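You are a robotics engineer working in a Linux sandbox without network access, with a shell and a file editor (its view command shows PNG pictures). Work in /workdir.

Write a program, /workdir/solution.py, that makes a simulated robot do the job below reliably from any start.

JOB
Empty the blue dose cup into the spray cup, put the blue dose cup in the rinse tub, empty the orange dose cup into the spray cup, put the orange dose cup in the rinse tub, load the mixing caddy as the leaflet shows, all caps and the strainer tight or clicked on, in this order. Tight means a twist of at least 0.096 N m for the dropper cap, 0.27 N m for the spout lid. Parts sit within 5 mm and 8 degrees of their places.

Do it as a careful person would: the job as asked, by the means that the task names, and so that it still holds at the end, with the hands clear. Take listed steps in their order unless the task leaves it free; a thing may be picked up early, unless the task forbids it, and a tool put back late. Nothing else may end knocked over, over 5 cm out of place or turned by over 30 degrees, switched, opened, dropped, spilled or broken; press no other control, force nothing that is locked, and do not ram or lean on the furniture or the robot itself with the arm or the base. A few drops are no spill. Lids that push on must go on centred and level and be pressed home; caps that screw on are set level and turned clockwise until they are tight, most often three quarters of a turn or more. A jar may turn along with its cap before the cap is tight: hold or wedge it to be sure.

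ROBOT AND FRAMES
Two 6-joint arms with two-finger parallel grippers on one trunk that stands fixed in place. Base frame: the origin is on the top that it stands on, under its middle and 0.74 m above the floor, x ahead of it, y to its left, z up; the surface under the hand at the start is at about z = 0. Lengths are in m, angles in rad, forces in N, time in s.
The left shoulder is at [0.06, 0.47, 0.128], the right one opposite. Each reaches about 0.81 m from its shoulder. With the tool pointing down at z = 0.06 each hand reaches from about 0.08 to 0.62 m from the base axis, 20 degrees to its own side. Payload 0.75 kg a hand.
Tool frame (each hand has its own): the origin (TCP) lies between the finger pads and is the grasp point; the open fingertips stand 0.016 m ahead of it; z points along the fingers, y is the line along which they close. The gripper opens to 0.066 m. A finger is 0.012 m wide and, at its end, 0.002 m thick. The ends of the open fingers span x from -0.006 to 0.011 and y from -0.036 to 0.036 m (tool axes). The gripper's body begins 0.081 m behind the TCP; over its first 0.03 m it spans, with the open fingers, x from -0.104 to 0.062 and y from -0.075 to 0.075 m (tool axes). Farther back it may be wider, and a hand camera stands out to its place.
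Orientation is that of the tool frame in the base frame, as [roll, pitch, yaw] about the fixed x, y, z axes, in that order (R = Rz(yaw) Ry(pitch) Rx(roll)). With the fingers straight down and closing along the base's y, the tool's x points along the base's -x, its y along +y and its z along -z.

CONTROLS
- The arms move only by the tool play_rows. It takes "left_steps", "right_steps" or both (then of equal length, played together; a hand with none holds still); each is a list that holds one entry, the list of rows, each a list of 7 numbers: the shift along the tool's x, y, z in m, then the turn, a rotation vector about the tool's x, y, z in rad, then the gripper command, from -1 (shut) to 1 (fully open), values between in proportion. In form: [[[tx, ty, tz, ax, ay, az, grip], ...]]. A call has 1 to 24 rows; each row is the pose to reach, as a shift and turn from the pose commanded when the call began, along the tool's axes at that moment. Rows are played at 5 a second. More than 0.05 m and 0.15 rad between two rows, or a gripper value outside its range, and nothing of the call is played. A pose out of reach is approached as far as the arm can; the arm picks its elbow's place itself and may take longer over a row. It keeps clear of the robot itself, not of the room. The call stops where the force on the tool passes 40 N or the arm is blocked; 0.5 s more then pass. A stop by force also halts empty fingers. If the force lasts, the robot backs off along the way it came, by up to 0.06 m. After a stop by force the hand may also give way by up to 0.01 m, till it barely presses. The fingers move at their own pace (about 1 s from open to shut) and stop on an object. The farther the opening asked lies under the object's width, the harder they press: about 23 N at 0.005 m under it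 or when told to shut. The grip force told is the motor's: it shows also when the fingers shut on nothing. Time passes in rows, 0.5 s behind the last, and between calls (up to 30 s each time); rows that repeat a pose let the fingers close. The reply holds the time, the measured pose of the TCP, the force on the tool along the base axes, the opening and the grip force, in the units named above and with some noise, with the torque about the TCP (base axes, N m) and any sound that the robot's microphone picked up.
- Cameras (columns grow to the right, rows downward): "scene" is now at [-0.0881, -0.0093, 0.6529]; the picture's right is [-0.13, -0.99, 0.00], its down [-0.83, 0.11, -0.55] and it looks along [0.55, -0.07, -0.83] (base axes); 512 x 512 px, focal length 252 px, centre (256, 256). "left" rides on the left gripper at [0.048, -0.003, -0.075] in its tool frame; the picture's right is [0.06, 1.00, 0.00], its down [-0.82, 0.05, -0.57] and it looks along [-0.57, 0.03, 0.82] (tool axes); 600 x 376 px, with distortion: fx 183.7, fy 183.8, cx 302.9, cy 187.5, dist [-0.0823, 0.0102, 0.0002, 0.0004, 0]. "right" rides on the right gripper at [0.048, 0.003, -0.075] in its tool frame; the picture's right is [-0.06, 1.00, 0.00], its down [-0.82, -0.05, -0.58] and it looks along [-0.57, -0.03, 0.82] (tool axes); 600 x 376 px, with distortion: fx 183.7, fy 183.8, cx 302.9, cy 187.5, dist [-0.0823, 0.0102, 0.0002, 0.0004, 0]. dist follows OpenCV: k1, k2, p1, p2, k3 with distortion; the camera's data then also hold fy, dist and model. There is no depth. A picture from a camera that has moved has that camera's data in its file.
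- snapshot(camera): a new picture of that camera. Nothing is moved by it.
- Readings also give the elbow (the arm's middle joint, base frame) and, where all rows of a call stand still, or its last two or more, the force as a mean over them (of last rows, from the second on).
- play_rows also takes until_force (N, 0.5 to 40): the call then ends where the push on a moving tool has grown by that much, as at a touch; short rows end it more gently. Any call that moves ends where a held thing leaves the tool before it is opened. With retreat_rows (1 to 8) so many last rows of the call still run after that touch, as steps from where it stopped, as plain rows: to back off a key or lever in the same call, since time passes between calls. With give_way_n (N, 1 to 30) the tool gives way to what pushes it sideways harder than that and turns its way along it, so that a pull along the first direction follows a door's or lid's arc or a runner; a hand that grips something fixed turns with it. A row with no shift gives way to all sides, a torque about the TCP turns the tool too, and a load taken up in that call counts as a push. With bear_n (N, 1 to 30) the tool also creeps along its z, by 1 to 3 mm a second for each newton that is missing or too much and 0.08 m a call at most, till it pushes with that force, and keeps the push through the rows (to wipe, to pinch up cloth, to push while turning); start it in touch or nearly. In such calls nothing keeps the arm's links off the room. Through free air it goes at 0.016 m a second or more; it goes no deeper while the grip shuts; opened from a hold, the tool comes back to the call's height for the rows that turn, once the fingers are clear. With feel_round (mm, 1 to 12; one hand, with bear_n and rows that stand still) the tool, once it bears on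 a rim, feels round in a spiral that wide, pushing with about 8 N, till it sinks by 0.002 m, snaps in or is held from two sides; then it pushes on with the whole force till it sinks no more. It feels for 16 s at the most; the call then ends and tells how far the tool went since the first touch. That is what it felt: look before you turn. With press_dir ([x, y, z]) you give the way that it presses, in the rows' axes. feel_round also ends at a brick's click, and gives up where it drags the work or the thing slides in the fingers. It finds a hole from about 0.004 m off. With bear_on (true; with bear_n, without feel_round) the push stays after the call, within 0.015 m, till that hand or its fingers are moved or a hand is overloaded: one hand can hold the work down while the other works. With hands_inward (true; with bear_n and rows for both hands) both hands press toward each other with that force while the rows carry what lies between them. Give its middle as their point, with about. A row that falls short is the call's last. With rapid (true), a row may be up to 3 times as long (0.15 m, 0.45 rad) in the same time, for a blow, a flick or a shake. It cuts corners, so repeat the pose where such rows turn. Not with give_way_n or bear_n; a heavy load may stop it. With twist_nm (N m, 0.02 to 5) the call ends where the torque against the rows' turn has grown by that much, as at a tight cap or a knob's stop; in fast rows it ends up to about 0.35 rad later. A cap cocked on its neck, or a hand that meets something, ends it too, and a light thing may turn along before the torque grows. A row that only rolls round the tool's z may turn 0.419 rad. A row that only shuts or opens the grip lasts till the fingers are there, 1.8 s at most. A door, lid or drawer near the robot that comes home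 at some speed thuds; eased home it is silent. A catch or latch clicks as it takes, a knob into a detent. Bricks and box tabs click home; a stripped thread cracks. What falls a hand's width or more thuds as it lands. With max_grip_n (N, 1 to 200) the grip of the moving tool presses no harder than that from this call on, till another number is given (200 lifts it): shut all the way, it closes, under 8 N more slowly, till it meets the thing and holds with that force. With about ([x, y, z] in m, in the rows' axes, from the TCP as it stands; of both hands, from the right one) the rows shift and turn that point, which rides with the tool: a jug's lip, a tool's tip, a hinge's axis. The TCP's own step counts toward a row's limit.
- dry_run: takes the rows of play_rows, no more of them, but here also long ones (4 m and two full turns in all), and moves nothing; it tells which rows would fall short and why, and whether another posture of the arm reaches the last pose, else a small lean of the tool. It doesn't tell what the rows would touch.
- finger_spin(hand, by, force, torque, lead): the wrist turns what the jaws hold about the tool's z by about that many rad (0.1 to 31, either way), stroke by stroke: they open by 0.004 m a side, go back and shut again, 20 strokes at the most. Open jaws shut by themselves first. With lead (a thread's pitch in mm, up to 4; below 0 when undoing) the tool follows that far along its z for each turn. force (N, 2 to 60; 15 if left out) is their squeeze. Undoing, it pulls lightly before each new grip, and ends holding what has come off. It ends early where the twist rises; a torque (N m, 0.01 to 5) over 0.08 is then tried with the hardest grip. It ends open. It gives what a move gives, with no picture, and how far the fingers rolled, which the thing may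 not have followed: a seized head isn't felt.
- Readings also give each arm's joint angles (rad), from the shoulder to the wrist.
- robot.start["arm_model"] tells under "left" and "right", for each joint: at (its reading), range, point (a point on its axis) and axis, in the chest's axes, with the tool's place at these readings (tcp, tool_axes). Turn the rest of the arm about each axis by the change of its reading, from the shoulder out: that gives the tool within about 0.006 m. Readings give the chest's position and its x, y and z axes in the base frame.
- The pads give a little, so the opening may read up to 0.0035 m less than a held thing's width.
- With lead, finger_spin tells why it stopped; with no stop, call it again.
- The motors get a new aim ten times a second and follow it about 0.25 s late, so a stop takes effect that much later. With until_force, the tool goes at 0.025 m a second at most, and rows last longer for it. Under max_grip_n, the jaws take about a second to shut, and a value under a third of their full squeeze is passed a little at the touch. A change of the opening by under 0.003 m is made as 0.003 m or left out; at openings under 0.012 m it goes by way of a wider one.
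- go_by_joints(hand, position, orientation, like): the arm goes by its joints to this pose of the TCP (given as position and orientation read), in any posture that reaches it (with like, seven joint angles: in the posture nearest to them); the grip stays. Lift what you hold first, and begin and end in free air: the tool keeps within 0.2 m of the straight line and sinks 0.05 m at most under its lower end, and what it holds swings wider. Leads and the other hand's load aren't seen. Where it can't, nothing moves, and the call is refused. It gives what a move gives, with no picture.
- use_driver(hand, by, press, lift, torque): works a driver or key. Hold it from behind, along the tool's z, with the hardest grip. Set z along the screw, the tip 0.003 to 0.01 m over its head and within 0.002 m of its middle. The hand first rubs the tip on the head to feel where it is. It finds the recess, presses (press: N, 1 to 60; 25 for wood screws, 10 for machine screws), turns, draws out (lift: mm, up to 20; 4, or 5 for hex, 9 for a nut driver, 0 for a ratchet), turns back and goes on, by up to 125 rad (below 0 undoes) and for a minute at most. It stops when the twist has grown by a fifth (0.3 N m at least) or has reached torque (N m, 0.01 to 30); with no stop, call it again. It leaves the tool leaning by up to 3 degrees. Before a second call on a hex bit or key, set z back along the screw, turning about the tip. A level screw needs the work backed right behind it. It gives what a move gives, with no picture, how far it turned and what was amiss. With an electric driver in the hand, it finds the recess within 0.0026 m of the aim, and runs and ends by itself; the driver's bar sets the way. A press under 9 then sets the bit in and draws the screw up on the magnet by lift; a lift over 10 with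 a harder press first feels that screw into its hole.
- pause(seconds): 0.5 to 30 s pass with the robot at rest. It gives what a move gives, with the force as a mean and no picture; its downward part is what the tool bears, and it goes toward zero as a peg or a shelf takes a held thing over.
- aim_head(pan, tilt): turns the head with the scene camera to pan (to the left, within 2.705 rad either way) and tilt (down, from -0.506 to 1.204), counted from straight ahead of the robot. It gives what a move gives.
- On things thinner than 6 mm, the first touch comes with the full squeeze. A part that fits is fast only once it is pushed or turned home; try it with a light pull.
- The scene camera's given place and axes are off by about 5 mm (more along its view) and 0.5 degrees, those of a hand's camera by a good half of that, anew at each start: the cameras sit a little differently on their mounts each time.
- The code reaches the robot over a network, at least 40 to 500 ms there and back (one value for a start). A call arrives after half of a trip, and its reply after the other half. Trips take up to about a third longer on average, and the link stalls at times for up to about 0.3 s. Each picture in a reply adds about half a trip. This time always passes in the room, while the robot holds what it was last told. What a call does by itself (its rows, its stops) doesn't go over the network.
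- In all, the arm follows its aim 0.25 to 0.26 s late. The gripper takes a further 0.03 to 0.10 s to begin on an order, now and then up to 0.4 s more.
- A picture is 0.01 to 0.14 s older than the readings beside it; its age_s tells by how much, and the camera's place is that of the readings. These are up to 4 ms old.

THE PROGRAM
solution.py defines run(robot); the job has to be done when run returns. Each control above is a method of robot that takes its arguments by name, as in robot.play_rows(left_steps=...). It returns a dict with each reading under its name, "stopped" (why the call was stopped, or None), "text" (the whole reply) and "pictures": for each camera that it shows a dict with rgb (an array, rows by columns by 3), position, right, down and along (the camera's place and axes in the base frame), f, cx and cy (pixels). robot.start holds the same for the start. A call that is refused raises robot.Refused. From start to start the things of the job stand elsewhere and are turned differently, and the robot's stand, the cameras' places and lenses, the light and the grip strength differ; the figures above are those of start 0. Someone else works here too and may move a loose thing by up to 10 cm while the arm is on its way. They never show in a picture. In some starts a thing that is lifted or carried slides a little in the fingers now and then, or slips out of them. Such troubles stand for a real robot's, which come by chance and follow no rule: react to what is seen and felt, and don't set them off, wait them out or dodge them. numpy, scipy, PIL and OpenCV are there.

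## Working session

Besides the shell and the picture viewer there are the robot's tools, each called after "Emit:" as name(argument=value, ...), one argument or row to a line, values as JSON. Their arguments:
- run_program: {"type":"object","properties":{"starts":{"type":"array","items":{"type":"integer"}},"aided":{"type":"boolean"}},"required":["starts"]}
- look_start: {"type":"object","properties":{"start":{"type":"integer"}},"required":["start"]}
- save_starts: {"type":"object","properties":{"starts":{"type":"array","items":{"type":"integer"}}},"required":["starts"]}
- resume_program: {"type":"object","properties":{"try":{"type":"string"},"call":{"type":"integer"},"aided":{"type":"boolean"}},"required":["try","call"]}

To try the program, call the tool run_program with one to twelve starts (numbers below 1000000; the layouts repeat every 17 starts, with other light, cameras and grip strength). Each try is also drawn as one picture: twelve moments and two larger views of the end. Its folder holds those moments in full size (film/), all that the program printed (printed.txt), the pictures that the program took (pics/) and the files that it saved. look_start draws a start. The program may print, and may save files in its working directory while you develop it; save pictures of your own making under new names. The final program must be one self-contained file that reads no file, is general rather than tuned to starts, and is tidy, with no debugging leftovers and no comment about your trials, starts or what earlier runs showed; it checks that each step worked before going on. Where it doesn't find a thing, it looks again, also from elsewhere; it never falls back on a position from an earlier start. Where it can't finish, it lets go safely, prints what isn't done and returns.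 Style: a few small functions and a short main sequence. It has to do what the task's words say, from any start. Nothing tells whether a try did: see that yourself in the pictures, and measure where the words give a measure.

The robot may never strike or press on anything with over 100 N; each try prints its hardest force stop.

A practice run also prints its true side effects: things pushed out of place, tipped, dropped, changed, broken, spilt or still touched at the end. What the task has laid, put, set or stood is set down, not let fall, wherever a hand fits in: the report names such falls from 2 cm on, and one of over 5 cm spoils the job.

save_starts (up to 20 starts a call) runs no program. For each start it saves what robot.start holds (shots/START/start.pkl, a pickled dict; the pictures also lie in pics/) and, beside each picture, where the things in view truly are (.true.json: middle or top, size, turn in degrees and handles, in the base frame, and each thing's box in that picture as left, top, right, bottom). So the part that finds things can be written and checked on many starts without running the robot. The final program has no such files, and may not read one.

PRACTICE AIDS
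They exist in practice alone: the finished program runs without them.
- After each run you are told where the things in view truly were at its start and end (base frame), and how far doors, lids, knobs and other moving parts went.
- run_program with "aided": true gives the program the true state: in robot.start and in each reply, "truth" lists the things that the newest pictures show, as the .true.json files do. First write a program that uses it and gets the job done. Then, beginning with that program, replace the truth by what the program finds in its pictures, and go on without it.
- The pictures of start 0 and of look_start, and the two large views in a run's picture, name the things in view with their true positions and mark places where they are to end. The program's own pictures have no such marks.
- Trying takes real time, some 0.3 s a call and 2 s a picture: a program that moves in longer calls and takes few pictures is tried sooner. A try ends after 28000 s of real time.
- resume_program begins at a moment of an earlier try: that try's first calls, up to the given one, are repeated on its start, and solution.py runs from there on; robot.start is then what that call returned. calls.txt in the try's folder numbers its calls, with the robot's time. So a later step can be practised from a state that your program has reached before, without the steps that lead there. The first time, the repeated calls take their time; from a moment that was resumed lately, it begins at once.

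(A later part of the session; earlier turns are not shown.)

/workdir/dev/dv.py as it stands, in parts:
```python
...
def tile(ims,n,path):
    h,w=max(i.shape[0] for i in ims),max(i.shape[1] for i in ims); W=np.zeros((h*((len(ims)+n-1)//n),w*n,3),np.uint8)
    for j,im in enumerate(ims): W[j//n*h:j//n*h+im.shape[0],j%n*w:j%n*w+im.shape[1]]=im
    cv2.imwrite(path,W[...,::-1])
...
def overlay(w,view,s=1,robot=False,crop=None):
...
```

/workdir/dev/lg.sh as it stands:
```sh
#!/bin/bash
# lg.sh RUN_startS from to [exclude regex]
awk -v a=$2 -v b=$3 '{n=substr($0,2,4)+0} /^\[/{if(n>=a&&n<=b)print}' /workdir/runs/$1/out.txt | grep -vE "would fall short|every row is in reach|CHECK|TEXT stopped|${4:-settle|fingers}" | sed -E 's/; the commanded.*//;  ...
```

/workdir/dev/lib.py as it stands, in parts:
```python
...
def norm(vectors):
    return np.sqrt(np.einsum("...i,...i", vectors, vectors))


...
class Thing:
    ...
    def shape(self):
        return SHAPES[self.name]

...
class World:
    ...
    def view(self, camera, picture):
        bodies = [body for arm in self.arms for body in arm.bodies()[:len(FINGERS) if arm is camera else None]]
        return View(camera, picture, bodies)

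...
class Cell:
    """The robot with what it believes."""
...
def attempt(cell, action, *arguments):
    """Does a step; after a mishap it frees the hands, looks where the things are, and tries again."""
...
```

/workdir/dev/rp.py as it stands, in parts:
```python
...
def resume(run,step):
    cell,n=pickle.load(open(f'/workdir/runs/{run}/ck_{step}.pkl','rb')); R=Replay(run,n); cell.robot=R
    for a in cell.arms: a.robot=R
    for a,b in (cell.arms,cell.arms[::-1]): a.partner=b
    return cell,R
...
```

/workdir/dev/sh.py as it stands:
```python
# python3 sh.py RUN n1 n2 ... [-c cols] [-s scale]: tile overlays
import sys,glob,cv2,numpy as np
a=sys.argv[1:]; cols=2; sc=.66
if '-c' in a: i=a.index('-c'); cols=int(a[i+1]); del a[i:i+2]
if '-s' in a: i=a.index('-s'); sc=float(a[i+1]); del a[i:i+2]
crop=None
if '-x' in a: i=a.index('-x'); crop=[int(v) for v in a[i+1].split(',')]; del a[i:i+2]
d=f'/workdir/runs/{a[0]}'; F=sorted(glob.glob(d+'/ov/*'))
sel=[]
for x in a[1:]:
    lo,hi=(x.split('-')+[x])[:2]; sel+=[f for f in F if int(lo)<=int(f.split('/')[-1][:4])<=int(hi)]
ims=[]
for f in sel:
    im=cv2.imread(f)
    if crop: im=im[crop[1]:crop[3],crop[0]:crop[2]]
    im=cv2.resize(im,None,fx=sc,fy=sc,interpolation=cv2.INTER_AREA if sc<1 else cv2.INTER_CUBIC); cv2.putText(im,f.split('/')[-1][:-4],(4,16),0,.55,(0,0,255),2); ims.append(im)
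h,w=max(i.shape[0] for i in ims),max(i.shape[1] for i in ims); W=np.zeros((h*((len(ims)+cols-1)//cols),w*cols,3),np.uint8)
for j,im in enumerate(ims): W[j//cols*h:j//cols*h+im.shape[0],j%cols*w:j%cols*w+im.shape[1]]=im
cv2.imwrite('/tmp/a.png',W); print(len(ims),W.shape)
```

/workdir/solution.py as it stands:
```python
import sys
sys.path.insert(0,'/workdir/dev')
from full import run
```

```bash
cd /workdir/dev; a=$(grep "STEP 13" ../runs/043_start38/out.txt | cut -c2-5); W=150 ./lg.sh 043_start38 $a $((a+130)) | head -90
```

```text
[ 705] STEP 13 put the spray cup in the caddy real 1487
[ 705] pick spray cup hold(right,grip(w52,l-0),1)
[ 705] approach spray cup hold(right,grip(w52,l-0),1)
[ 708] look right spr_cup:67
[ 710] look right spr_cup:67
[ 714] look right spr_cup:54(6.3,4.7)
[ 714] set_down spray cup seat(caddy,[ 0.282 -0.1 0.008])
[ 717] look right caddy:85 spr_cup:75(7.7,6.0)
[ 721] look left spr_cup:75(4.8,1.7)
[ 721] lower spray cup seat(caddy,[ 0.282 -0.1 0.008])
[ 728] -> True
[ 728] let_go spray cup caddy
[ 732] look right spr_cup:72(4.1,1.2)
[ 735] recover keep_load=1
[ 735] find caddy
[ 735] inspect caddy
[ 737] look right 
[ 739] look right 
[ 739] -> 0.9542
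[ 739] INSPECTED caddy 0.95 agree 0.95 rate 0.58 [-3.6 5.5 -0. ]
[ 740] pick spray cup hold(right,grip(w52,l-0),1)
[ 740] approach spray cup hold(right,grip(w52,l-0),1)
[ 742] look right spr_cup:66
[ 745] look right spr_cup:69
[ 751] look right spr_cup:75(1.1,1.4)
[ 751] set_down spray cup seat(caddy,[ 0.282 -0.1 0.008])
[ 753] look right caddy:86 spr_cup:77(6.5,1.6)
[ 757] look left bot_boa:37 spr_cup:72
[ 757] lower spray cup seat(caddy,[ 0.282 -0.1 0.008])
[ 767] -> False
[ 769] look right caddy:75 spr_cup:80(4.4,3.4)
[ 774] look left spr_cup:74(6.1,2.3)
[ 774] lower spray cup seat(caddy,[ 0.282 -0.1 0.008])
[ 779] -> True
[ 779] let_go spray cup caddy
[ 783] look right spr_cup:72(5.6,3.3)
[ 785] recover keep_load=2
[ 785] find caddy
[ 785] inspect caddy
[ 787] look right spr_cup:67(1.5,0.5)
[ 789] look right 
[ 789] -> 0.9477
[ 789] INSPECTED caddy 0.95 agree 0.95 rate 0.56 [-3.3 5.5 0. ]
[ 790] pick spray cup hold(right,grip(w52,l-0),1)
[ 790] approach spray cup hold(right,grip(w52,l-0),1)
[ 792] look right spr_cup:81(5.5,5.9)
[ 794] look right spr_cup:64
[ 798] look right spr_cup:68(5.5,5.6)
[ 798] set_down spray cup seat(caddy,[ 0.282 -0.1 0.008])
[ 800] look right caddy:86 spr_cup:63
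[ 804] look left spr_cup:61
[ 804] lower spray cup seat(caddy,[ 0.282 -0.1 0.008])
[ 810] -> True
[ 810] let_go spray cup caddy
[ 814] look right spr_cup:73(3.3,3.4)
[ 817] recover keep_load=0
[ 817] find caddy
[ 817] inspect caddy
[ 819] look right spr_cup:47(1.2,0.5)
[ 821] look right 
[ 821] -> 0.9587
[ 821] INSPECTED caddy 0.96 agree 0.96 rate 0.57 [-3.5 5.4 0. ]
[ 821] find spray cup
[ 822] inspect spray cup
[ 824] look right cap_pai:44
[ 826] look right 
[ 826] -> 0.9773
[ 826] INSPECTED spray cup 0.98 agree 0.65 rate 0.71 base [-3.7 3.8 -4.7]
[ 827] pick spray cup hold(right,grip(w52,l15),1)
[ 827] approach spray cup hold(right,grip(w52,l15),1)
[ 830] look right spr_cup:86
[ 834] look right spr_cup:69
```

```bash
cd /workdir/dev; python3 sh.py 043_start38 708 714 721 732 824 826 -c 3 -s 1.3 -x 250,50,700,500; grep -E "spr_cup|spray cup" ../runs/043_start38/out.txt | head -30 | cut -c1-170
```

```text
6 (1170, 1755, 3)
[  75]   find  spray cup
[  75]     inspect  spray cup
[  79]     INSPECTED spray cup 0.94 agree 0.94 rate 0.81  [-3.1  7.1 -0.3]
[ 103] FOUND caddy:[ 0.319 -0.106  0.016],0 cup_boa:[0.342 0.146 0.004],0 bot_boa:[ 0.338 -0.346  0.004],0 rin_tub:[0.297 0.332 0.011],0 leafl:[ 0.641 -0.123  0.133],0 re
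[ 103] GAPS reduc:[-1.4  7.4 -0.6],0/0.1 gloss:[-1.   6.3 -0.2],0/0.1 paint:[0.3 5.8 0.2],0/0.0 spr_cup:[-3.   6.8 -0.5],0/0.0 blu_dos:[-5.4  3.1 -0. ],0/0.1 ora_dos:[-5.
[ 111] make_room  spray cup function
[ 111]   pick  spray cup hold(right,grip(w52,l-0),1)
[ 111]     approach  spray cup hold(right,grip(w52,l-0),1)
[ 113]       look right dtool [-0.8  0.4 -0.3] spr_cup:96
[ 115]       look right dtool [-0.2  0.1  0.1] spr_cup:92
[ 119]     look right dtool [-0.2  0.2  0.3] spr_cup:99
[ 119]   set_down  spray cup seat(None,[0.19 0.02 0.  ])
[ 122]     look right dtool [ 0.8 -0.2 -0.5] spr_cup:95
[ 122]     lower spray cup seat(None,[0.19 0.02 0.  ])
[ 125]   let_go  spray cup None
[ 129]     look right dtool [-0.2 -0.1 -0.3] spr_cup:91(1.0,0.3)
[ 139] pour  blue dose cup spray cup
[ 143]   look left dtool [ 0.9  1.  -0.1] spr_cup:88 blu_dos:100 strai:100(5.2,3.1)
[ 145]   look left dtool [ 1.3  0.5 -0.4] spr_cup:92 blu_dos:100
[ 164] make_room  spray cup function
[ 173] pour  orange dose cup spray cup
[ 180]   look left dtool [0.8 0.1 0.5] spr_cup:99 ora_dos:100
[ 705] STEP 13 put the spray cup in the caddy real 1487
[ 705] pick  spray cup hold(right,grip(w52,l-0),1)
[ 705]   approach  spray cup hold(right,grip(w52,l-0),1)
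[ 708]     look right dtool [-0.2  0.1 -0.4] spr_cup:67
[ 710]     look right dtool [-0.4 -0.1  0.1] spr_cup:67
[ 714]   look right dtool [-0.2  0.3 -0.1] spr_cup:54(6.3,4.7)
[ 714] set_down  spray cup seat(caddy,[ 0.282 -0.1    0.008])
[ 717]   look right dtool [-0.5 -0.  -0.3] caddy:85 spr_cup:75(7.7,6.0)
```

View /tmp/a.png

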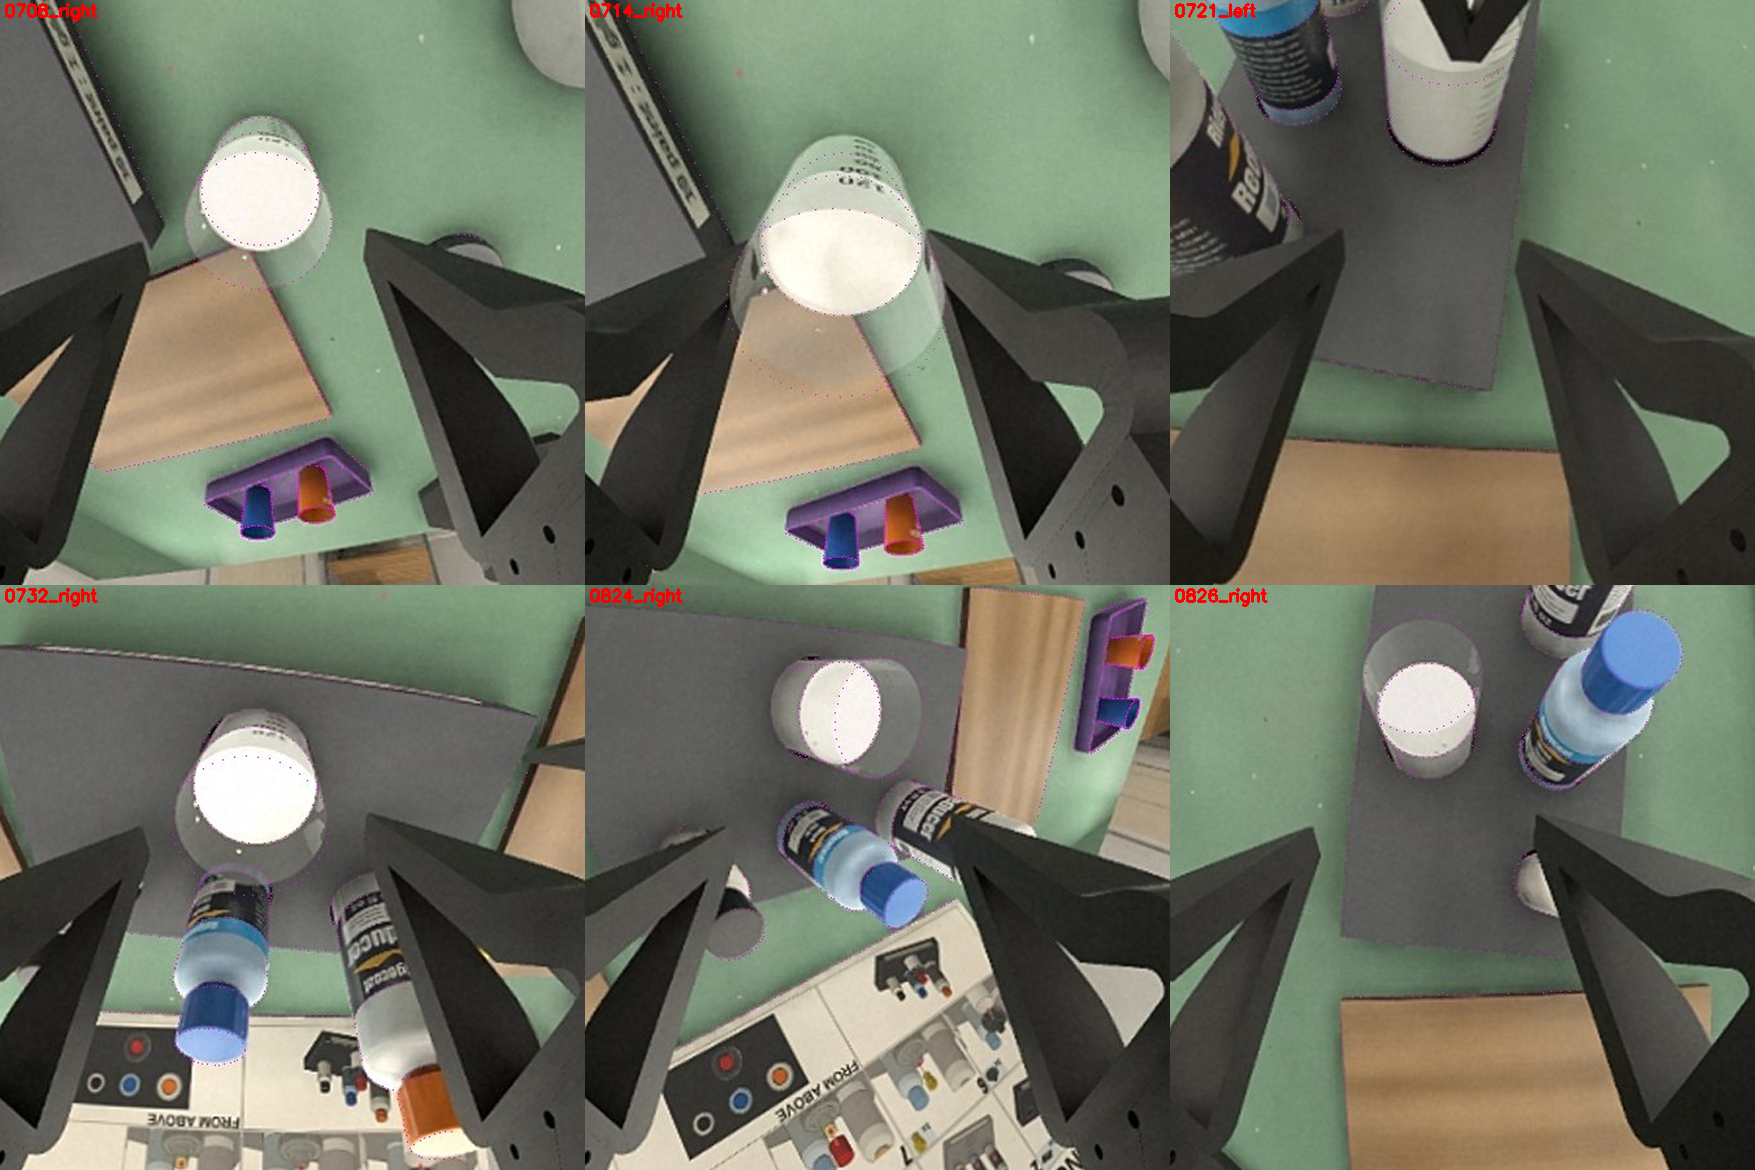

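```bash
cd /workdir/dev; export OMP_NUM_THREADS=1; cp lib.py ../bak/lib_043.py; cp -r ../src ../bak/src_043; cat > x4.py <<'E'
from rp import *
run=sys.argv[1]
_l=Cell.look; ims=[]
def look(self,camera,*f,**k):
    sh=_l(self,camera,*f,**k); t=self.world['spray cup']; b=self.world.belief; i=t.slot[6]
    if t in sh:
        print(self.robot.n,camera.name,'%.2f level %.1f +- %.1f'%(sh[t],1000*b.mean[i],1000*b.covariance[i,i]**.5),'dist %.2f'%norm(self.view.eye-t.middle))
        ims.append(overlay(self.world,self.view,crop=(t.middle,t.shape.reach*1.3,400)))
    return sh
Cell.look=look
for step in map(int,sys.argv[2].split(',')):
    cell,R=resume(run,step); print('step',step)
    try: attempt(cell,*cell.steps[0][1:])
    except (End,Trouble) as e: print(e)
tile(ims[-12:],4,'/tmp/a.png')
E
python3 x4.py 043_start38 0,1,2,3,4
```

```text
step 0
108 right 1.00 level -1.3 +- 0.1 dist 0.22
110 right 0.94 level -1.3 +- 0.1 dist 0.16
113 right 0.96 level -1.3 +- 0.1 dist 0.17
115 right 0.92 level -1.4 +- 0.1 dist 0.15
119 right 0.99 level -1.4 +- 0.1 dist 0.12
122 right 0.95 level -1.4 +- 0.1 dist 0.12
129 right 0.91 level -1.4 +- 0.1 dist 0.16
133 left 0.97 level -1.4 +- 0.1 dist 0.24
135 left 0.99 level -1.5 +- 0.1 dist 0.22
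139 left 0.99 level -1.5 +- 0.1 dist 0.21
143 left 0.88 level -1.5 +- 0.1 dist 0.18
145 left 0.92 level -1.5 +- 0.1 dist 0.16
152 left 0.65 level -1.1 +- 0.8 dist 0.09
step 1
diverged at 159: snapshot vs play_rows
step 2
180 left 0.99 level -0.1 +- 0.5 dist 0.16
187 left 0.66 level -1.4 +- 0.5 dist 0.09
step 3
diverged at 194: snapshot vs play_rows
step 4
213 right 0.60 level -1.3 +- 0.5 dist 0.27
228 right 0.68 level -1.2 +- 0.4 dist 0.27
```

View /tmp/a.png

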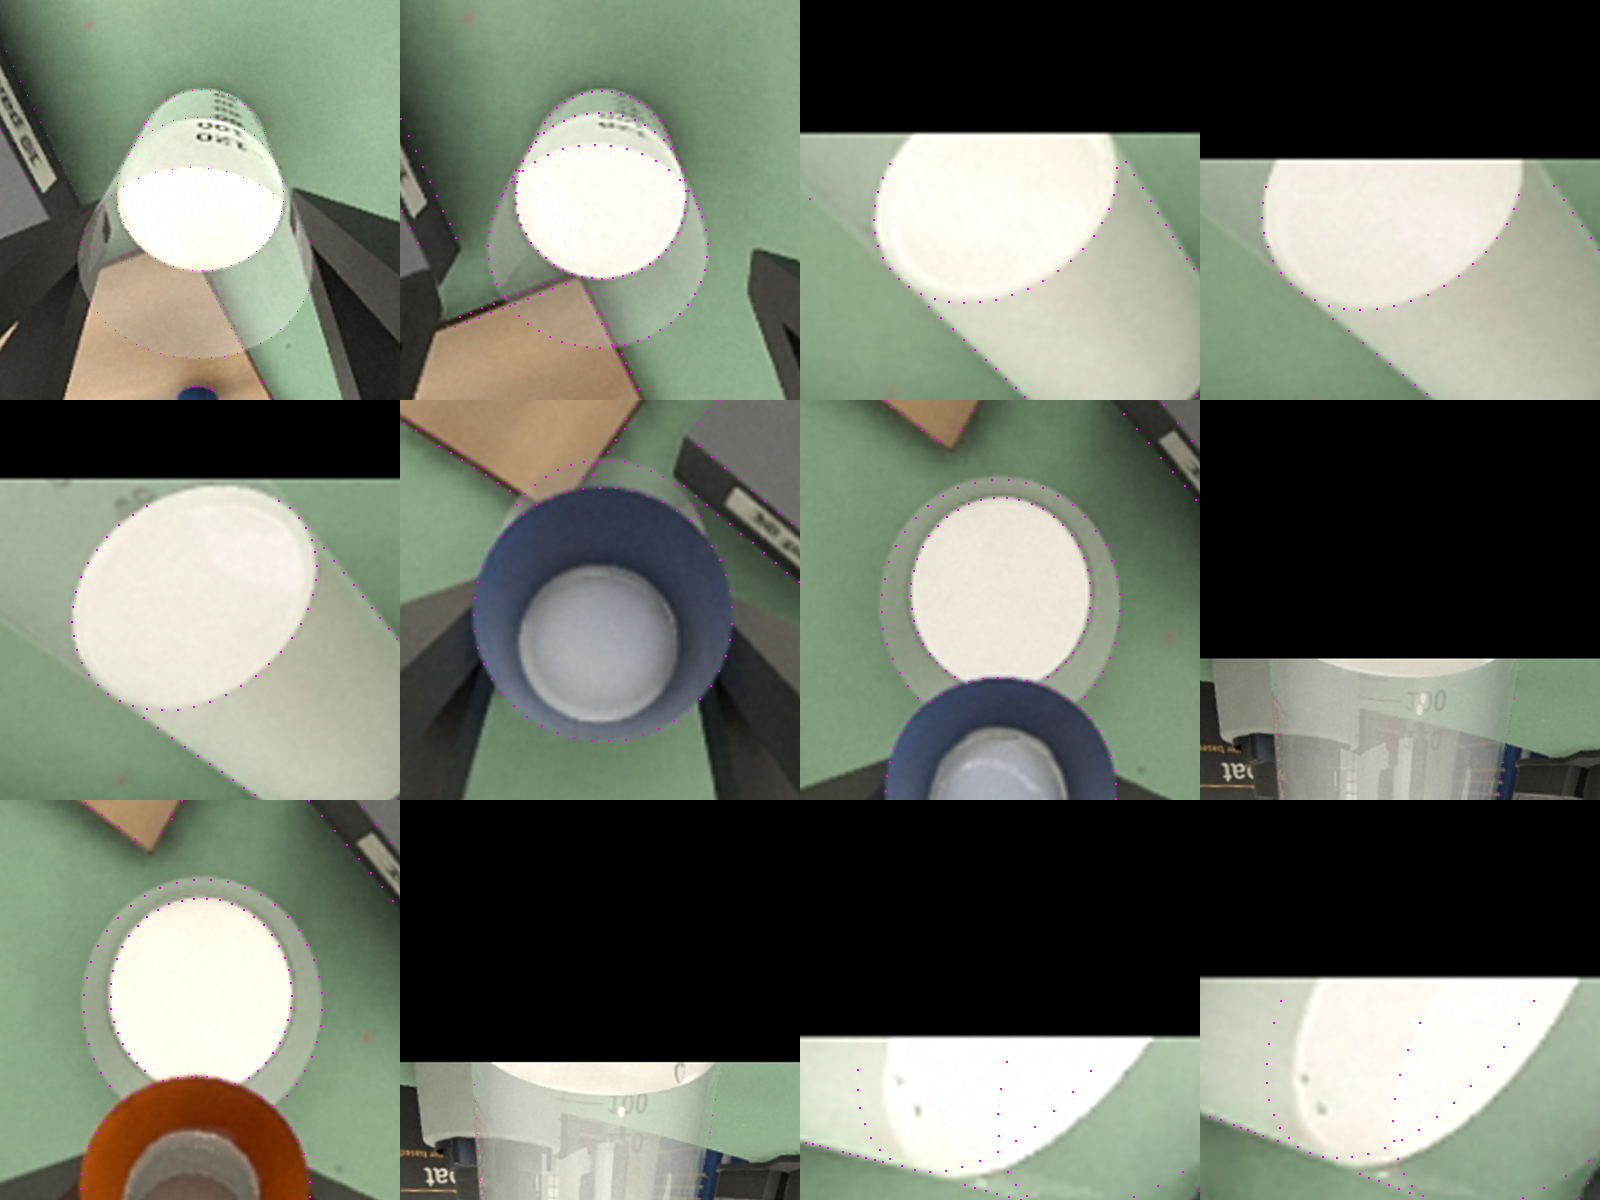

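```bash
cd /workdir; ls; wc -l src/*.py; cat dev/build.py; cat dev/cfg.json; cat dev/full.py
```

```text
bak
dev
pics
runs
shots
solution.py
src
start0
view
   154 src/p1_geometry.py
   186 src/p2_shapes.py
    73 src/p2b_things.py
   186 src/p3_vision.py
   506 src/p4_world.py
   235 src/p5_motion.py
   186 src/p6_looking.py
   476 src/p7_handling.py
   187 src/p8_closing.py
   115 src/p9_job.py
  2304 total
"""python3 build.py -> /workdir/dev/lib.py (all parts concatenated); `final` also writes solution.py"""
import glob,sys
src=''.join(open(f).read() for f in sorted(glob.glob('/workdir/src/p*.py')))
open('/workdir/dev/lib.py','w').write(src)
if 'final' in sys.argv: open('/workdir/solution.py','w').write(src)
{"keep_views":0}
# dev: the whole job with tracing and a checkpoint before each step
from tr import *
CFG=json.load(open('/workdir/dev/cfg.json'))
_rec=World.reconsider
def reconsider(self,thing,views,place,reach,*a):
    p=thing.pose; _rec(self,thing,views,place,reach,*a); g=gap(p,thing.pose)
    if np.abs(g).max()>1e-9: note('reconsidered',thing.name,(p[:3,3]).round(3),round(tilt_of(p)/DEG),'->',thing.pose[:3,3].round(3),round(tilt_of(thing.pose)/DEG))
    if reach>.1 or CFG.get('keep_views'): os.makedirs('views',exist_ok=True); c=G['cell']; R=c.robot; c.robot=None; [setattr(a,'robot',None) for a in c.arms]; pickle.dump((c,thing,views),open(f'views/{R.n}_{thing.name}.pkl','wb')); c.robot=R; [setattr(a,'robot',R) for a in c.arms]
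World.reconsider=reconsider
_pt=lib.plan_twist
def plan_twist(*a):
    r=_pt(*a); note('plan_twist',short(r)); return r
lib.plan_twist=plan_twist
_lr=lib.look_round
def look_round(cell,*a):
    G['views']=_lr(cell,*a); return G['views']
lib.look_round=look_round
_in=lib.inspect
def inspect(cell,thing):
    r=_in(cell,thing); v=G['views']
    if v: note('INSPECTED',thing.name,'%.2f'%r,'agree %.2f rate %.2f'%(cell.world.agreement(thing,v),cell.world.rate(thing,thing.pose[None],v)[0]),'base' if thing.base else '',(truth_gap(thing) or [''])[0])
    return r
lib.inspect=inspect
for n in ('roll_away',): wrap(lib,n)
START=int(os.getcwd().split('start')[-1]) if 'start' in os.getcwd() else 0
def gaps(cell):
    note('GAPS',' '.join(f'{abbr(t.name)}:{truth_gap(t)[0]},{truth_gap(t)[2]}/{truth_gap(t)[3]}' for t in cell.world.known(PARTS) if truth_gap(t)))
@guarded
def run(robot):
    cell=begin(robot,CFG.get('ck')); R=G['R']
    if not CFG.get('ck'): cell.steps=list(steps_of_job(cell.world)); cell.number=0
    only=CFG.get('steps',{}); only=only.get(str(START%17),only.get('*'))
    try:
        if not CFG.get('ck'): lib.survey(cell); note('FOUND',' '.join(f'{abbr(t.name)}:{t.middle.round(3)},{tilt_of(t.pose)/DEG:.0f}' if t.known else abbr(t.name)+':MISSING' for t in cell.world.things.values())); gaps(cell)
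        while cell.steps and cell.number<CFG.get('until',99):
            if only is not None and cell.number not in only: cell.steps.pop(0); cell.number+=1; continue
            checkpoint(cell,str(cell.number)); note('STEP',cell.number,cell.steps[0][0],'real',round(time.time()-T0))
            attempt(cell,*cell.steps[0][1:]); cell.steps.pop(0); cell.number+=1
        print('DONE',cell.number); note('DONE')
    except (Trouble,robot.Refused) as trouble:
        note('GIVING UP',trouble); print('GIVING UP at',cell.number,trouble)
        with suppress(robot.Refused): lib.recover(cell,False)
    cell.rest(); checkpoint(cell,'end')
```

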